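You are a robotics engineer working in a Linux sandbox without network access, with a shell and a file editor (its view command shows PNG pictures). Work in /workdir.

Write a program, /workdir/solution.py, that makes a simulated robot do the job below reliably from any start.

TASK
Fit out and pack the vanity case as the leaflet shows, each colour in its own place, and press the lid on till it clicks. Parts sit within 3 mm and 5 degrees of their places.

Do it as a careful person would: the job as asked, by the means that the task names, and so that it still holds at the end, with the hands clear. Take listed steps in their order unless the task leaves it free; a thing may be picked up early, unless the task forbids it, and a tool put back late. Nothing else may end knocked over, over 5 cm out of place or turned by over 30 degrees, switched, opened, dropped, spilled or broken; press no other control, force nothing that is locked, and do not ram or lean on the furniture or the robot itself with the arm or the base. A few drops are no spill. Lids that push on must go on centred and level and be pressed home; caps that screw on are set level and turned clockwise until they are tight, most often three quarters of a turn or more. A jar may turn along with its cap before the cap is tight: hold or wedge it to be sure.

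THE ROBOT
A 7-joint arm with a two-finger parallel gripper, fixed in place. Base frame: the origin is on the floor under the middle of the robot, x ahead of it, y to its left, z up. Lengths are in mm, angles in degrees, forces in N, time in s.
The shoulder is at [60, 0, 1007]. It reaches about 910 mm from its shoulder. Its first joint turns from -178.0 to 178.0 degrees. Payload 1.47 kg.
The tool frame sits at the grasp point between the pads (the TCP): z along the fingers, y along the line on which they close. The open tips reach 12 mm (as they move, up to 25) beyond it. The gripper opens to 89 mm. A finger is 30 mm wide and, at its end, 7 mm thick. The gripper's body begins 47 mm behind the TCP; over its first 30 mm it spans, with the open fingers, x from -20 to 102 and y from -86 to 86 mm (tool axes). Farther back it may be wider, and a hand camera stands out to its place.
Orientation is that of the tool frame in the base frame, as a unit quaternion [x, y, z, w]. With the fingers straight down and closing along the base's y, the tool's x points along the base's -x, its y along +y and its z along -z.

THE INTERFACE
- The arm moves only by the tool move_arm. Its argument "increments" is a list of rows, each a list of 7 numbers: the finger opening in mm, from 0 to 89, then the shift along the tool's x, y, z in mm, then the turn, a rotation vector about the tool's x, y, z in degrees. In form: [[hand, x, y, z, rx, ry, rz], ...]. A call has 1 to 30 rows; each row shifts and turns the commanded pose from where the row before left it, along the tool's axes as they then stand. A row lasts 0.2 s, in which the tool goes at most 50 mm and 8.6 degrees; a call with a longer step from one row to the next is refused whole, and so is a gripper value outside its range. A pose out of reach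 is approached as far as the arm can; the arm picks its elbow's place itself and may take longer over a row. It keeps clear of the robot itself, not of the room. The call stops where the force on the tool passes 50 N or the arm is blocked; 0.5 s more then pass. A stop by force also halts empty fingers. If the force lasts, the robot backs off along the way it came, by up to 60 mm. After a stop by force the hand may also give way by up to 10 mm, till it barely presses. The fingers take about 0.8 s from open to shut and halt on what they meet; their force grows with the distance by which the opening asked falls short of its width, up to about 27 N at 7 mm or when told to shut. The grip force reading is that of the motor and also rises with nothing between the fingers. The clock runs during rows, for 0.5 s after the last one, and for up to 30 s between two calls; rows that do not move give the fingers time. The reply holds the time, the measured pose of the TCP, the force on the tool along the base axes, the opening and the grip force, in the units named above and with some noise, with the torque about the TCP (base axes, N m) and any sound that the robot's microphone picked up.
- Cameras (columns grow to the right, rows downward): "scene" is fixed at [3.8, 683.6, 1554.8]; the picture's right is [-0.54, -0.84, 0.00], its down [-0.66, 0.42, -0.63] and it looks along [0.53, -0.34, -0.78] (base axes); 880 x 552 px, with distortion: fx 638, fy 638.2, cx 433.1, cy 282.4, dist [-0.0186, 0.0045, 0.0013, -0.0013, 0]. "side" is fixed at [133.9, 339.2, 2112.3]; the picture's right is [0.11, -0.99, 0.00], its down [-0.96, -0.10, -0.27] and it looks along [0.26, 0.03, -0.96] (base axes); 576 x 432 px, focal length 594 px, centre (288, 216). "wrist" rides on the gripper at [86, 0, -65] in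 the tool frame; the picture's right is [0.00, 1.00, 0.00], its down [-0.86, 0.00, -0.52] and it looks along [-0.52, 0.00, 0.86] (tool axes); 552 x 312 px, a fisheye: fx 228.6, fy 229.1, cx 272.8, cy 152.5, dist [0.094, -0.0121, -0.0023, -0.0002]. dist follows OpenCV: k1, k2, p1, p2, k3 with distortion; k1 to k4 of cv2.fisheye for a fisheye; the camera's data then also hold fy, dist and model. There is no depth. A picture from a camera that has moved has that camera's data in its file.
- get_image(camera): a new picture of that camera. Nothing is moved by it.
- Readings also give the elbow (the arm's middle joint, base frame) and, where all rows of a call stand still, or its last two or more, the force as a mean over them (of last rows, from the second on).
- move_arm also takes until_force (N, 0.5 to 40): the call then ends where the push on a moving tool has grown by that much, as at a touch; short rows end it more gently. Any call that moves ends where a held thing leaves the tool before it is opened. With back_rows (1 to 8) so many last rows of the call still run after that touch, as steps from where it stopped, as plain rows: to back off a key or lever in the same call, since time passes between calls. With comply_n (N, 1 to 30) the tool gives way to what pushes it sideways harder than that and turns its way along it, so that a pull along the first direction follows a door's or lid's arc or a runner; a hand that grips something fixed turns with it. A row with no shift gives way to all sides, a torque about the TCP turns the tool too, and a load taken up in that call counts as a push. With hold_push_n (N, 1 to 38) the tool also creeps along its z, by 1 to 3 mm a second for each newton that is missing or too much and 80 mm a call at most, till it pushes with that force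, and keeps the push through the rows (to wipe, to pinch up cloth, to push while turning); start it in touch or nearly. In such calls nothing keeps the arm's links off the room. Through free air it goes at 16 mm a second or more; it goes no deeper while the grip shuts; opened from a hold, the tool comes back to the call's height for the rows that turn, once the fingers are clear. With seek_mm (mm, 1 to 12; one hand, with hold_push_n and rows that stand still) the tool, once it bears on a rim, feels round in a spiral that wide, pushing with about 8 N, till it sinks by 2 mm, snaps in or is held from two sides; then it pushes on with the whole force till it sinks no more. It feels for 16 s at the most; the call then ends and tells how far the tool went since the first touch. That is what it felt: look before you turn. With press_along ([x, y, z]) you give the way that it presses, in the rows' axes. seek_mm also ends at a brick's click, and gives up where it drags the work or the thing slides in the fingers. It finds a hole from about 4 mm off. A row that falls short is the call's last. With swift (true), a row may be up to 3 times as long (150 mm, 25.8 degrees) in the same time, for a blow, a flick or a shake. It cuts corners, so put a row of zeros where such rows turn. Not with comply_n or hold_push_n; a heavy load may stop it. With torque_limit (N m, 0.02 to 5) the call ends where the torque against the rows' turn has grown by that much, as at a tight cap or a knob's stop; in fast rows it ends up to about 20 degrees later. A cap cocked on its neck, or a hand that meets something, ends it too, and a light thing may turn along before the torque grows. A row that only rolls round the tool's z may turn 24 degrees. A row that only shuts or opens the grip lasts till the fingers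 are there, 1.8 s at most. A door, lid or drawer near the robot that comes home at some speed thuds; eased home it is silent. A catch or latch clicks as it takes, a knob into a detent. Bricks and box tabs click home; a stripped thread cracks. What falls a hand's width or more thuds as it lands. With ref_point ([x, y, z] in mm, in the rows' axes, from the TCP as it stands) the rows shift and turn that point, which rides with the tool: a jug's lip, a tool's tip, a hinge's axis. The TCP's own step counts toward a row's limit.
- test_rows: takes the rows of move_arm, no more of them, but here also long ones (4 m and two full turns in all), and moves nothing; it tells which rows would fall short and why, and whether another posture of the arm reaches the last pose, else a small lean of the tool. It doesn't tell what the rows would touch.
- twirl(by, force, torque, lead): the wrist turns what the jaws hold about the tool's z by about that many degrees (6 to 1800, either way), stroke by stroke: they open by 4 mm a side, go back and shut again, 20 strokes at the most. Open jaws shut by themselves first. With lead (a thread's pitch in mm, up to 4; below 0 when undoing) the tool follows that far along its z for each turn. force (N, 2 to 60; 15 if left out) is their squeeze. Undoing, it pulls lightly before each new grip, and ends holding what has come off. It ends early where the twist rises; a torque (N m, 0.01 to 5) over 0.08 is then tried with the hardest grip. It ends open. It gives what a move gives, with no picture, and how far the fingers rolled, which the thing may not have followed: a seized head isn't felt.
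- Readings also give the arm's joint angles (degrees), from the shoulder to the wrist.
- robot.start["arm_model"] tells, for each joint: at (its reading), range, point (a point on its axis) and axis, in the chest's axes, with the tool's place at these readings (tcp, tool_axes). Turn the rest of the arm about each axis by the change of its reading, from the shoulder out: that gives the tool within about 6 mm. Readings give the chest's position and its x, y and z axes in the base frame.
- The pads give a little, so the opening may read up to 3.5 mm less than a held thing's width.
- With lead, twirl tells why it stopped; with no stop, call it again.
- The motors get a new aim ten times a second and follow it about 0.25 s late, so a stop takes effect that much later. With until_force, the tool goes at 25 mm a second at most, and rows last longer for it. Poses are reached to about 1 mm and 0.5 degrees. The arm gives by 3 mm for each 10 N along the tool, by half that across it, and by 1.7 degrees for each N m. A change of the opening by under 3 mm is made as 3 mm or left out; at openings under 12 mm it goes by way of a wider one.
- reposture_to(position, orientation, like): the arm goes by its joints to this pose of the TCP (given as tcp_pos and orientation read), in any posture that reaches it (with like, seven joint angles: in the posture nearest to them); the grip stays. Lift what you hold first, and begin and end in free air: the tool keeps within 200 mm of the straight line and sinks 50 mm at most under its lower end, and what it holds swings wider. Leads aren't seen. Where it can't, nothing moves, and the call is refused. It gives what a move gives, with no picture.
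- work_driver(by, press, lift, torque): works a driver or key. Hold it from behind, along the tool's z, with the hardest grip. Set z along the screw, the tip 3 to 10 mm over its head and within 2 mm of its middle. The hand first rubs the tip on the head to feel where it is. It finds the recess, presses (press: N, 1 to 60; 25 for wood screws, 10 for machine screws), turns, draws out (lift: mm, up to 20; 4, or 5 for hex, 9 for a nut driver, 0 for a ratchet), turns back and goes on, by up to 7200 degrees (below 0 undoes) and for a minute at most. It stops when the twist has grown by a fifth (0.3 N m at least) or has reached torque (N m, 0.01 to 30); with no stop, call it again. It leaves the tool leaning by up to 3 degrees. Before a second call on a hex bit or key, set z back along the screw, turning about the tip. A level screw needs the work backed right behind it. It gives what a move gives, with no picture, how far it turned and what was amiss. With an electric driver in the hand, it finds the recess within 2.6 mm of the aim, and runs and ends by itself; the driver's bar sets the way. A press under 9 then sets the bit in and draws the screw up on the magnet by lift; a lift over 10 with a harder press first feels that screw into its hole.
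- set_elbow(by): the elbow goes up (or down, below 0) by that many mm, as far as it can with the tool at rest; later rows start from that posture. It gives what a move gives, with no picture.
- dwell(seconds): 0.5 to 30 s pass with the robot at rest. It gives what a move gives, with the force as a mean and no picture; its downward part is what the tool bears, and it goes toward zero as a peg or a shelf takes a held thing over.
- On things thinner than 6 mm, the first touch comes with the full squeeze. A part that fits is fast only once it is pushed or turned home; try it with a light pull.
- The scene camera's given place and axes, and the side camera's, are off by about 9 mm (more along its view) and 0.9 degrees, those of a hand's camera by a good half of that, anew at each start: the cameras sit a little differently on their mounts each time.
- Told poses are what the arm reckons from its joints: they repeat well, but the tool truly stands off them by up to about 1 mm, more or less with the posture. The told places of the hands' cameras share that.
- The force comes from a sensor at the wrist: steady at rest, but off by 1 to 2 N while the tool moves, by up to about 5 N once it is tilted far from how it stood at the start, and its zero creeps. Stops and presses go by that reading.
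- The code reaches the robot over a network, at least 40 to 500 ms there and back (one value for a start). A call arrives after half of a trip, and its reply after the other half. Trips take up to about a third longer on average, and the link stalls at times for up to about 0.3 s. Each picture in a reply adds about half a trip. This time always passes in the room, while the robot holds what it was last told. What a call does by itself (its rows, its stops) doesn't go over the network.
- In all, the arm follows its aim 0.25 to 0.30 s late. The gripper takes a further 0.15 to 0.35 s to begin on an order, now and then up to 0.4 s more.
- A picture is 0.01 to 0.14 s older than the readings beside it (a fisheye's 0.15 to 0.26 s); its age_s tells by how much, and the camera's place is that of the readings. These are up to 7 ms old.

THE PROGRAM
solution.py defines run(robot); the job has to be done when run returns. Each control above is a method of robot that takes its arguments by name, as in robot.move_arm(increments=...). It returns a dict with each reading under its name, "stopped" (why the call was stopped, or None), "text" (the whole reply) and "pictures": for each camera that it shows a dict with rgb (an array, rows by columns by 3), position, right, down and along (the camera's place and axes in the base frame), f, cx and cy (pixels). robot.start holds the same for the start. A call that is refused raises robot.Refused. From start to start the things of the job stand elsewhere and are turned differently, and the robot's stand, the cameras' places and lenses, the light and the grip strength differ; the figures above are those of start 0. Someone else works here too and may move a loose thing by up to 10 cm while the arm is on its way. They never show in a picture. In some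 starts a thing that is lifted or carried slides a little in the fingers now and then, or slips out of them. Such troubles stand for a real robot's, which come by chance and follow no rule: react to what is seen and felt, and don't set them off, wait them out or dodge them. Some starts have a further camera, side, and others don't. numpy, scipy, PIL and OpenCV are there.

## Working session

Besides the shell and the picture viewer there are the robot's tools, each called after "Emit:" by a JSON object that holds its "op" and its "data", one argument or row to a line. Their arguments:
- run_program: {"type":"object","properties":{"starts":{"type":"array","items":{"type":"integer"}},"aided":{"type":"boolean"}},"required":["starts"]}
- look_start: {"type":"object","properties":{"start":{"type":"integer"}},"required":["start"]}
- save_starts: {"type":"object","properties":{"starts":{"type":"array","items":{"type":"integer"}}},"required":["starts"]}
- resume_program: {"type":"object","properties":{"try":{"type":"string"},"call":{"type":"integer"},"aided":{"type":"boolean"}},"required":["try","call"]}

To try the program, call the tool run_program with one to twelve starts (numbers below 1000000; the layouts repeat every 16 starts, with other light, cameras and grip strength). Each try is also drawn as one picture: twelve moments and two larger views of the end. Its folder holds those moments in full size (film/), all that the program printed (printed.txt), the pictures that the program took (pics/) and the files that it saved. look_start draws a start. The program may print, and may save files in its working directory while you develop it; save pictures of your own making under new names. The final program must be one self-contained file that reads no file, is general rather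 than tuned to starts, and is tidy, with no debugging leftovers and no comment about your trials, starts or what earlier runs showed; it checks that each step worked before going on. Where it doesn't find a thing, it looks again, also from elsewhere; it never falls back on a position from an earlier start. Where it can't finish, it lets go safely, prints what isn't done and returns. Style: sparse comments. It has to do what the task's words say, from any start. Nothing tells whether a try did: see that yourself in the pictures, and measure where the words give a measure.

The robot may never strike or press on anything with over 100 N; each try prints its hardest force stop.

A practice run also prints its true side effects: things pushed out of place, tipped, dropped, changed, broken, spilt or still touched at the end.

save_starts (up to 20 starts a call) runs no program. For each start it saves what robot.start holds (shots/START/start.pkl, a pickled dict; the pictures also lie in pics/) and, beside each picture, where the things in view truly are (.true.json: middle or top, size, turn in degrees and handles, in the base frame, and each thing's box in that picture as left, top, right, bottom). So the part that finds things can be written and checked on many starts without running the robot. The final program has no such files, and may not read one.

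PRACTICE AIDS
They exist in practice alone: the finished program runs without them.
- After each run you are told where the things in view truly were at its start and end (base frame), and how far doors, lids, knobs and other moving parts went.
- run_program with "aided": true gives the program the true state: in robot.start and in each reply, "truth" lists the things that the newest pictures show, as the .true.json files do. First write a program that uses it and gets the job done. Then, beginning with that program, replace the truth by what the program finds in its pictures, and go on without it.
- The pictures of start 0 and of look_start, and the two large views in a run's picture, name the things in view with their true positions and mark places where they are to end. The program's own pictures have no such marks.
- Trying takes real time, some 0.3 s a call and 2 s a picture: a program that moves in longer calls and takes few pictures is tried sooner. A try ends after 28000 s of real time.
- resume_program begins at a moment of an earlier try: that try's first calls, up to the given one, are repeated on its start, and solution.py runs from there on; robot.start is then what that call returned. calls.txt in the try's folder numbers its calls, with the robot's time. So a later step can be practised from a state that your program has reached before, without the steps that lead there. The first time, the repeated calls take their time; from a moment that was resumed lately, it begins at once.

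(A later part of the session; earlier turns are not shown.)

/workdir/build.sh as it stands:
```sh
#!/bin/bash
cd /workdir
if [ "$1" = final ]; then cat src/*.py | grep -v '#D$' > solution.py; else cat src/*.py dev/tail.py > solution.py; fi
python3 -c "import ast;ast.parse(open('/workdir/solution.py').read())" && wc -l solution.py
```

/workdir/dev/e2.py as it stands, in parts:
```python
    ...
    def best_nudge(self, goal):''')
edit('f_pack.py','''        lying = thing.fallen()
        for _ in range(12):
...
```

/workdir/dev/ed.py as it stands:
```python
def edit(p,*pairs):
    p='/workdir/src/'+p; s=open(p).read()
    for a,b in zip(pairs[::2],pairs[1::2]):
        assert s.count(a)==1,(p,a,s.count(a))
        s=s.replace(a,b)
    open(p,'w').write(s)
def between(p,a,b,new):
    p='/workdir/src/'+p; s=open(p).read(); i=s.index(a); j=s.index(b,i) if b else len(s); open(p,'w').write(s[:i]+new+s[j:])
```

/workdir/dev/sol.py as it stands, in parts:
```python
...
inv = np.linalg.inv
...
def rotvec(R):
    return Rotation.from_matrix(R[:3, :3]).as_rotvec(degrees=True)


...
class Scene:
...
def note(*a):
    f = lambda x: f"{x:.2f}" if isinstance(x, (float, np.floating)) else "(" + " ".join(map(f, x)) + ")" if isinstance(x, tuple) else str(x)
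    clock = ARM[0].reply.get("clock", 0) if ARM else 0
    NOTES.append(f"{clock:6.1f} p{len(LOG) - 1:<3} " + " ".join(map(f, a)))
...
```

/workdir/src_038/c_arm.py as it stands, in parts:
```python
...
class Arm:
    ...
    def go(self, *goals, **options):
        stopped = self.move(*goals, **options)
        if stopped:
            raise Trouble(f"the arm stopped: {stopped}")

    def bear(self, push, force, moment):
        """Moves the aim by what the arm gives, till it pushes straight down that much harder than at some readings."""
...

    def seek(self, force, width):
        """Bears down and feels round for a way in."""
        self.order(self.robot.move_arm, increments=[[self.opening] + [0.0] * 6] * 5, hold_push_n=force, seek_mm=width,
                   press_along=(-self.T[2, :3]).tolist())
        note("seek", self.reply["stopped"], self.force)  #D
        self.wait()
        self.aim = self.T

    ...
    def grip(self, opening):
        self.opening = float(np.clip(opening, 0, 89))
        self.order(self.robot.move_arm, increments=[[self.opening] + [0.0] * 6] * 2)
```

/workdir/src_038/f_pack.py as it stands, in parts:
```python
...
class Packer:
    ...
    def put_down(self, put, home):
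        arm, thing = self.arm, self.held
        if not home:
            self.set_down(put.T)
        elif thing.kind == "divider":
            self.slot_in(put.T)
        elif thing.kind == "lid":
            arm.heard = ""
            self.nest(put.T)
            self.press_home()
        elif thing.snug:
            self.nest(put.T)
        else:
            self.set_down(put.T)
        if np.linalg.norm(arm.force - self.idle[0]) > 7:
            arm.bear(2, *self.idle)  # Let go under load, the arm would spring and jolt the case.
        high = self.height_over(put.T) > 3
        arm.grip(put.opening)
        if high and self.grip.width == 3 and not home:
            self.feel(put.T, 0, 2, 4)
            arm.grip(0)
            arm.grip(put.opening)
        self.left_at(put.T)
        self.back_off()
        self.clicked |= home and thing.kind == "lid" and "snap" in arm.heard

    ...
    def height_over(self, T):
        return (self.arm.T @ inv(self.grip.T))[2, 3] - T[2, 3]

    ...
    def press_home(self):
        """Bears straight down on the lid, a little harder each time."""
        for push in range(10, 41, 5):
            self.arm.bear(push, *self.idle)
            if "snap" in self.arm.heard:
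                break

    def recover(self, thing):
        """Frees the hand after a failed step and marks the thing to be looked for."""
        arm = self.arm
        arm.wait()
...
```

Emit:
{"op": "resume_program", "data": {
  "try": "039_start240",
  "call": 516,
  "aided": true
}}

```text
start 240: the program ran to its end; ended at 1025 s after 2 calls; force stops 0; side effects: vc lid is still touched; picture: runs/040_start240/film.png
truly, at the start (base frame, mm): long divider middle [549.0, 336.0, 778.0], turned -45.0 degrees; short divider middle [465.0, 363.0, 778.0], turned -45.0 degrees; short divider middle [576.0, 253.0, 778.0], turned -45.0 degrees; red mini polish bottle middle [344.0, 457.0, 785.0], turned -35.0 degrees; purple mini polish bottle middle [301.0, 584.0, 785.0], turned 46.0 degrees; teal mini polish bottle middle [366.0, 559.0, 785.0], turned 15.0 degrees; green travel pot middle [465.0, 283.0, 782.0], turned -152.0 degrees; blue travel pot middle [235.0, 503.0, 782.0], turned 58.0 degrees; yellow travel pot middle [402.0, 337.0, 782.0], turned 87.0 degrees; lift-out tray middle [473.0, 617.0, 775.0], turned -45.0 degrees; black square lipstick middle [648.0, 131.0, 768.0], turned -47.0 degrees; orange square lipstick middle [688.0, 210.0, 768.0], turned 3.0 degrees; silver square lipstick middle [582.0, 109.0, 750.0], turned -61.0 degrees; bronzer compact middle [742.0, 56.0, 766.0], turned 39.0 degrees; vanity case lid middle [829.0, 261.0, 793.0], turned -45.0 degrees; vanity case work board middle [591.0, 379.0, 755.0], turned -45.0 degrees
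truly, at the end (base frame, mm): long divider middle [635.0, 421.0, 783.0], turned -45.0 degrees; short divider middle [609.0, 445.0, 783.0], turned 45.0 degrees; short divider middle [659.0, 396.0, 783.0], turned 45.0 degrees; red mini polish bottle middle [610.0, 494.0, 790.0], turned 43.0 degrees; purple mini polish bottle middle [659.0, 445.0, 790.0], turned 68.0 degrees; teal mini polish bottle middle [709.0, 395.0, 790.0], turned 57.0 degrees; green travel pot middle [560.0, 445.0, 787.0], turned -33.0 degrees; blue travel pot middle [610.0, 396.0, 787.0], turned 19.0 degrees; yellow travel pot middle [660.0, 346.0, 787.0], turned -132.0 degrees; lift-out tray middle [635.0, 421.0, 837.0], turned -45.0 degrees; black square lipstick middle [631.0, 488.0, 834.0], turned -45.0 degrees; orange square lipstick middle [598.0, 457.0, 834.0], turned -45.0 degrees; silver square lipstick middle [566.0, 427.0, 834.0], turned -45.0 degrees; bronzer compact middle [675.0, 380.0, 832.0], turned 123.0 degrees; vanity case lid middle [634.0, 421.0, 863.0], turned -45.0 degrees; vanity case middle [634.0, 421.0, 793.0], turned -45.0 degrees
lift-out tray {'centre': [635.0, 421.0, 837.0], 'yaw': -45.0, 'tilt': 0}
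black square lipstick {'centre': [631.0, 488.0, 834.0], 'yaw': -45.0, 'tilt': 0}
orange square lipstick {'centre': [598.0, 457.0, 834.0], 'yaw': -45.0, 'tilt': 0}
silver square lipstick {'centre': [566.0, 427.0, 834.0], 'yaw': -45.0, 'tilt': 0}
vanity case lid {'centre': [634.0, 421.0, 863.0], 'yaw': -45.0, 'tilt': 0}
vanity case {'centre': [634.0, 421.0, 793.0], 'yaw': -45.0, 'tilt': 0}
```

Emit:
{"op": "resume_program", "data": {
  "try": "039_start240",
  "call": 520,
  "aided": true
}}

```text
start 240: the program ran to its end; ended at 1032 s after 2 calls; force stops 0; side effects: vc lid is still touched; picture: runs/041_start240/film.png
truly, at the start (base frame, mm): long divider middle [549.0, 336.0, 778.0], turned -45.0 degrees; short divider middle [465.0, 363.0, 778.0], turned -45.0 degrees; short divider middle [576.0, 253.0, 778.0], turned -45.0 degrees; red mini polish bottle middle [344.0, 457.0, 785.0], turned -35.0 degrees; purple mini polish bottle middle [301.0, 584.0, 785.0], turned 46.0 degrees; teal mini polish bottle middle [366.0, 559.0, 785.0], turned 15.0 degrees; green travel pot middle [465.0, 283.0, 782.0], turned -152.0 degrees; blue travel pot middle [235.0, 503.0, 782.0], turned 58.0 degrees; yellow travel pot middle [402.0, 337.0, 782.0], turned 87.0 degrees; lift-out tray middle [473.0, 617.0, 775.0], turned -45.0 degrees; black square lipstick middle [648.0, 131.0, 768.0], turned -47.0 degrees; orange square lipstick middle [688.0, 210.0, 768.0], turned 3.0 degrees; silver square lipstick middle [582.0, 109.0, 750.0], turned -61.0 degrees; bronzer compact middle [742.0, 56.0, 766.0], turned 39.0 degrees; vanity case lid middle [829.0, 261.0, 793.0], turned -45.0 degrees; vanity case work board middle [591.0, 379.0, 755.0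], turned -45.0 degrees
truly, at the end (base frame, mm): lift-out tray middle [634.0, 420.0, 837.0], turned -45.0 degrees; black square lipstick middle [630.0, 488.0, 834.0], turned -45.0 degrees; orange square lipstick middle [597.0, 456.0, 834.0], turned -45.0 degrees; silver square lipstick middle [565.0, 427.0, 834.0], turned -45.0 degrees; bronzer compact middle [674.0, 380.0, 832.0], turned 123.0 degrees; vanity case lid middle [633.0, 421.0, 863.0], turned -45.0 degrees; vanity case middle [633.0, 421.0, 793.0], turned -45.0 degrees; vanity case work board middle [591.0, 379.0, 755.0], turned -45.0 degrees; vanity case leaflet middle [798.0, 630.0, 873.0], turned -54.0 degrees
lift-out tray {'centre': [634.0, 420.0, 837.0], 'yaw': -45.0, 'tilt': 0}
black square lipstick {'centre': [630.0, 488.0, 834.0], 'yaw': -45.0, 'tilt': 0}
orange square lipstick {'centre': [597.0, 456.0, 834.0], 'yaw': -45.0, 'tilt': 0}
silver square lipstick {'centre': [565.0, 427.0, 834.0], 'yaw': -45.0, 'tilt': 0}
vanity case lid {'centre': [633.0, 421.0, 863.0], 'yaw': -45.0, 'tilt': 0}
vanity case {'centre': [633.0, 421.0, 793.0], 'yaw': -45.0, 'tilt': 0}
```

```bash
cd /workdir/dev; grep -n "def rlog" -A6 lib.py; cat > hook_unload.py <<'EOF'
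_r0=_restore
def _r1(S):
    _r0(S)
    for t in S.things[:-1]: t.done=True
    S.things[-1].lost=False
Scene.find_case=_r1
Packer.audit_under=lambda s,c:None
_move, _nest = Arm.move, Packer.nest
def _watched_nest(self, T):
    P = self; B = P.scene.bench[:3, :3]
    def move(arm, *a, **k):
        r = _move(arm, *a, **k)
        if P.held: note(f"h {P.height_over(T):.1f}", 'aim-T', ((arm.aim[:3, 3] - arm.T[:3, 3]) @ B).round(1), (rotvec(arm.aim @ inv(arm.T)) @ B).round(1), 'T', ((arm.T @ inv(P.grip.T) @ inv(T) @ np.append(T[:3, 3] + 62 * Z, 1))[:3] - T[:3, 3] - 62 * Z) @ B, rotvec(arm.T @ inv(P.grip.T) @ inv(T)) @ B, 'F', ((arm.force - P.idle[0]) @ B).round(1), ((arm.moment - P.idle[1]) @ B).round(2), arm.heard)
        return r
    Arm.move = move
    return _nest(self, T)
Packer.nest = _watched_nest
EOF
cat > e_tmp.py <<'EOF'
from ed import edit
edit('c_arm.py', '''    def seek(self, force, width):''', '''    def relax(self):
        """Takes the load off by bringing the aim back to where the tool really stands."""
        self.go(self.T, step=1, turn=0.4, ease=False)

    def seek(self, force, width):''')
edit('f_pack.py', '''            arm.bear(2, *self.idle)  # Let go''', '''            arm.relax()
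            arm.bear(2, *self.idle)  # Let go''')
EOF
python3 e_tmp.py; rm e_tmp.py; python3 mkresume.py 039_start240 104 hook_unload.py
```

```text
64:def rlog(d):
65-    L=pickle.load(open(glob.glob(f'/workdir/runs/{d}*/log.pkl')[0],'rb'))
66-    return L
67-def rview(L,i):
68-    l=L[i]; v=View(dict(l['pic'],rgb=cv2.imdecode(l['pic']['rgb'],-1)),l['T'],l['width']); v.mount(L[-1]['error']); v.balance(L[-1]['cast']); return v
69-def rscene(L,i):
70-    S=Scene(None); l=L[i]; S.case.T=l['case']; S.bench=L[-1]['bench']; S.fixtures=bench_solid().at(S.bench); S.error=L[-1]['error']; S.cast=L[-1]['cast']
2227 solution.py
call 478
```

Emit:
{"op": "resume_program", "data": {
  "try": "039_start240",
  "call": 478
}}

```text
start 240: the program ran to its end; ended at 1051 s after 51 calls; force stops 0; side effects: none; picture: runs/042_start240/film.png
truly, at the start (base frame, mm): long divider middle [549.0, 336.0, 778.0], turned -45.0 degrees; short divider middle [465.0, 363.0, 778.0], turned -45.0 degrees; short divider middle [576.0, 253.0, 778.0], turned -45.0 degrees; red mini polish bottle middle [344.0, 457.0, 785.0], turned -35.0 degrees; purple mini polish bottle middle [301.0, 584.0, 785.0], turned 46.0 degrees; teal mini polish bottle middle [366.0, 559.0, 785.0], turned 15.0 degrees; green travel pot middle [465.0, 283.0, 782.0], turned -152.0 degrees; blue travel pot middle [235.0, 503.0, 782.0], turned 58.0 degrees; yellow travel pot middle [402.0, 337.0, 782.0], turned 87.0 degrees; lift-out tray middle [473.0, 617.0, 775.0], turned -45.0 degrees; black square lipstick middle [648.0, 131.0, 768.0], turned -47.0 degrees; orange square lipstick middle [688.0, 210.0, 768.0], turned 3.0 degrees; silver square lipstick middle [582.0, 109.0, 750.0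], turned -61.0 degrees; bronzer compact middle [742.0, 56.0, 766.0], turned 39.0 degrees; vanity case lid middle [829.0, 261.0, 793.0], turned -45.0 degrees; vanity case work board middle [591.0, 379.0, 755.0], turned -45.0 degrees
truly, at the end (base frame, mm): long divider middle [634.0, 420.0, 783.0], turned -45.0 degrees; short divider middle [609.0, 445.0, 783.0], turned 45.0 degrees; short divider middle [659.0, 395.0, 783.0], turned 45.0 degrees; red mini polish bottle middle [609.0, 493.0, 790.0], turned 43.0 degrees; purple mini polish bottle middle [659.0, 444.0, 790.0], turned 68.0 degrees; teal mini polish bottle middle [708.0, 395.0, 790.0], turned 57.0 degrees; green travel pot middle [560.0, 444.0, 787.0], turned -33.0 degrees; blue travel pot middle [610.0, 396.0, 787.0], turned 19.0 degrees; yellow travel pot middle [660.0, 345.0, 787.0], turned -132.0 degrees; lift-out tray middle [634.0, 420.0, 837.0], turned -45.0 degrees; black square lipstick middle [631.0, 488.0, 834.0], turned -45.0 degrees; orange square lipstick middle [598.0, 456.0, 834.0], turned -45.0 degrees; silver square lipstick middle [566.0, 427.0, 834.0], turned -45.0 degrees; bronzer compact middle [674.0, 380.0, 832.0], turned 123.0 degrees; vanity case lid middle [634.0, 421.0, 863.0], turned -45.0 degrees; vanity case middle [634.0, 421.0, 793.0], turned -45.0 degrees
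The case is packed and its lid has clicked home.
```

```bash
cd /workdir; grep " h \|PRINT" $(ls -d runs/*_start240 | tail -1)/notes.txt | cut -c13-200
```

```text
h 13.3 aim-T [-0.2 -0.1  0.5] [ 0.2  0.  -0.1] T [ 0.3   0.04 13.3 ] [-0.22 -0.03  0.08] F [-0.1  0.2  0. ] [-0.04  0.    0.  ] 
h 2.5 aim-T [0. 0. 0.] [-0.  0. -0.] T [-0.04  0.18  2.48] [-0.2   0.24  0.03] F [-0.1 -0.2  0.5] [-0.01  0.04  0.01] 
h 2.3 aim-T [ 0.2  0.4 -2.4] [-0.  0.  0.] T [0.03 0.25 2.28] [-0.2   0.24  0.03] F [-0.2 -2.2  6.2] [-0.11  0.06  0.02] 
h 2.3 aim-T [ 0.2  0.1 -2.7] [-0.1  0.1  0. ] T [0.03 0.25 2.28] [-0.2   0.24  0.03] F [-0.3 -2.7  7.4] [-0.14  0.07  0.02] 
h 2.3 aim-T [ 0.1 -0.3 -2.5] [-0.3  0.1  0. ] T [0.02 0.42 2.29] [-0.09  0.28  0.05] F [-0.5 -3.5  8.5] [-0.15  0.06  0.  ] 
h 2.3 aim-T [-0.  -0.8 -2.1] [-0.3  0.2  0. ] T [0.1  0.46 2.28] [-0.2   0.24  0.03] F [-0.5 -2.   7.7] [ 0.08 -0.01  0.01] 
h 2.2 aim-T [ 0.  -0.9 -4.4] [-0.2  0.1  0. ] T [0.17 0.53 2.18] [-0.2   0.24  0.03] F [-0.9 -3.1 10. ] [-0.   -0.01  0.  ] 
h 2.1 aim-T [ 0.1 -1.2 -5.9] [-0.2  0.1  0. ] T [0.1  0.46 2.08] [-0.2   0.24  0.03] F [-0.2 -2.6 11.9] [-0.09 -0.01  0.01] 
h 2.1 aim-T [ 0.  -1.5 -6.8] [-0.4  0.1  0. ] T [0.16 0.42 2.09] [-0.09  0.28  0.05] F [-0.5 -1.5 12.5] [-0.08 -0.02  0.  ] 
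h 2.1 aim-T [-0.  -1.7 -7.5] [-0.6  0.   0. ] T [0.15 0.44 2.1 ] [0.01 0.32 0.07] F [-0.5 -1.9 13.6] [-0.09 -0.01  0.01] 
h 2.0 aim-T [ 0.1 -1.8 -9.6] [-0.8 -0.  -0.1] T [0.13 0.62 2.01] [0.11 0.34 0.2 ] F [-0.9 -3.4 15.7] [-0.08 -0.01  0.02] 
h 2.0 aim-T [ -0.1  -2.4 -10.8] [-1.  -0.1 -0.1] T [0.19 0.71 2.02] [0.22 0.38 0.22] F [-1.  -4.1 16.8] [-0.08  0.01  0.02] 
h 2.0 aim-T [ -0.2  -2.9 -11.5] [-1.4  0.   0.1] T [0.16 0.57 1.96] [0.53 0.27 0.07] F [-0.3 -1.4 17. ] [0.   0.   0.03] 
h 2.0 aim-T [ -0.1  -3.  -12.5] [-1.4  0.   0.1] T [0.16 0.57 1.96] [0.53 0.27 0.07] F [-0.2 -1.5 18. ] [-0.01  0.01  0.03] 
h 1.8 aim-T [  0.1  -3.1 -14.7] [-1.3  0.   0.1] T [0.14 0.82 1.84] [0.39 0.34 0.07] F [-0.4 -3.3 19.9] [0.14 0.06 0.01] 
h 1.9 aim-T [ -0.   -3.4 -16.3] [-1.3  0.1  0.1] T [0.29 0.73 1.87] [0.64 0.31 0.09] F [-1.1 -2.1 20.9] [ 0.07 -0.08 -0.01] 
h 1.7 aim-T [ -0.2  -3.6 -17.3] [-1.5 -0.1  0. ] T [0.27 0.8  1.69] [0.87 0.37 0.19] F [-1.1 -2.6 22.8] [ 0.04 -0.04 -0.01] 
h 1.7 aim-T [ -0.4  -4.1 -17.9] [-1.5 -0.1  0. ] T [0.34 0.87 1.69] [0.87 0.37 0.19] F [-1.2 -2.5 22.6] [ 0.06 -0.06 -0.02] 
h 0.9 aim-T [ -0.2  -3.3 -19.4] [-1.6  0.1  0.1] T [0.13 0.07 0.84] [1.12 0.09 0.11] F [-1.4 -5.4 25.5] [0.01 0.03 0.01] snap
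h 0.9 aim-T [ -0.4  -4.4 -20.5] [-1.8  0.2  0.1] T [0.14 0.25 0.86] [1.26 0.03 0.12] F [-0.4 -4.4 26.2] [0.04 0.06 0.01] snap
h 0.8 aim-T [ -0.4  -5.2 -21.4] [-2.   0.3  0.1] T [0.14 0.31 0.79] [1.51 0.   0.14] F [-0.6 -2.9 26.7] [0.07 0.04 0.03] snap
h 0.8 aim-T [ -0.6  -5.6 -22.3] [-2.1  0.4  0.2] T [0.23 0.27 0.81] [ 1.68 -0.06  0.1 ] F [-1.  -1.4 27.4] [0.11 0.06 0.03] snap
h 0.8 aim-T [-0.1 -0.1  0.1] [-0.2 -0.1 -0. ] T [0.28 0.4  0.73] [1.89 0.02 0.14] F [-0.8 -0.5  6.6] [-0.06 -0.08  0.  ] snap
h 0.8 aim-T [-0.3 -0.4  1.3] [-0.2 -0.1 -0. ] T [0.28 0.4  0.73] [1.89 0.02 0.14] F [0.  1.8 5.6] [0.06 0.35 0.28] snap
h 0.7 aim-T [-0.3 -0.2  1.8] [0.  0.2 0.3] T [0.27 0.36 0.71] [1.75 0.11 0.03] F [-0.6  2.3  5.1] [ 0.05 -0.12 -0.01] snap
h 0.7 aim-T [-0.4  0.2  2.1] [0.1 0.  0.1] T [0.27 0.22 0.71] [1.75 0.08 0.14] F [-0.6  2.8  4.2] [ 0.06 -0.11 -0.04] snap
h 0.8 aim-T [-0.4  0.6  1.9] [ 0.1 -0.1  0.1] T [0.34 0.15 0.81] [1.75 0.08 0.14] F [0.1 0.6 2.2] [-0.04  0.06 -0.02] snap
PRINT lid: in place
PRINT The case is packed and its lid has clicked home.
```

```bash
cd /workdir/dev; cat > e_tmp.py <<'EOF'
from ed import edit
edit('f_pack.py', '''            arm.relax()
            arm.bear(2, *self.idle)  # Let go''', '''            arm.bear(2, *self.idle)  # Let go''',
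'''        """Bears straight down on the lid, a little harder each time."""
''', '''        """Bears straight down on the lid, a little harder each time, then eases off without tipping the case."""
''',
'''            if "snap" in self.arm.heard:
                break
''', '''            if "snap" in self.arm.heard:
                break
        self.arm.relax()
        note("relaxed", (self.arm.force - self.idle[0]) @ self.scene.bench[:3, :3], (self.arm.moment - self.idle[1]) @ self.scene.bench[:3, :3])  #D
        self.arm.bear(5, *self.idle)
''',
'''        high = self.height_over(put.T) > 3
''', '''        high = self.height_over(put.T) > 3
        note("release", thing.name, (arm.force - self.idle[0]) @ self.scene.bench[:3, :3], (arm.moment - self.idle[1]) @ self.scene.bench[:3, :3])  #D
''')
EOF
python3 e_tmp.py; rm e_tmp.py; cd ..; ./build.sh; diff -r src src_038
```

```text
2230 solution.py
diff -r src/c_arm.py src_038/c_arm.py
148,151d147
<     def relax(self):
<         """Takes the load off by bringing the aim back to where the tool really stands."""
<         self.go(self.T, step=1, turn=0.4, ease=False)
< 
diff -r src/f_pack.py src_038/f_pack.py
322d321
<         note("release", thing.name, (arm.force - self.idle[0]) @ self.scene.bench[:3, :3], (arm.moment - self.idle[1]) @ self.scene.bench[:3, :3])  #D
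421c420
<         """Bears straight down on the lid, a little harder each time, then eases off without tipping the case."""
---
>         """Bears straight down on the lid, a little harder each time."""
426,428d424
<         self.arm.relax()
<         note("relaxed", (self.arm.force - self.idle[0]) @ self.scene.bench[:3, :3], (self.arm.moment - self.idle[1]) @ self.scene.bench[:3, :3])  #D
<         self.arm.bear(5, *self.idle)
```

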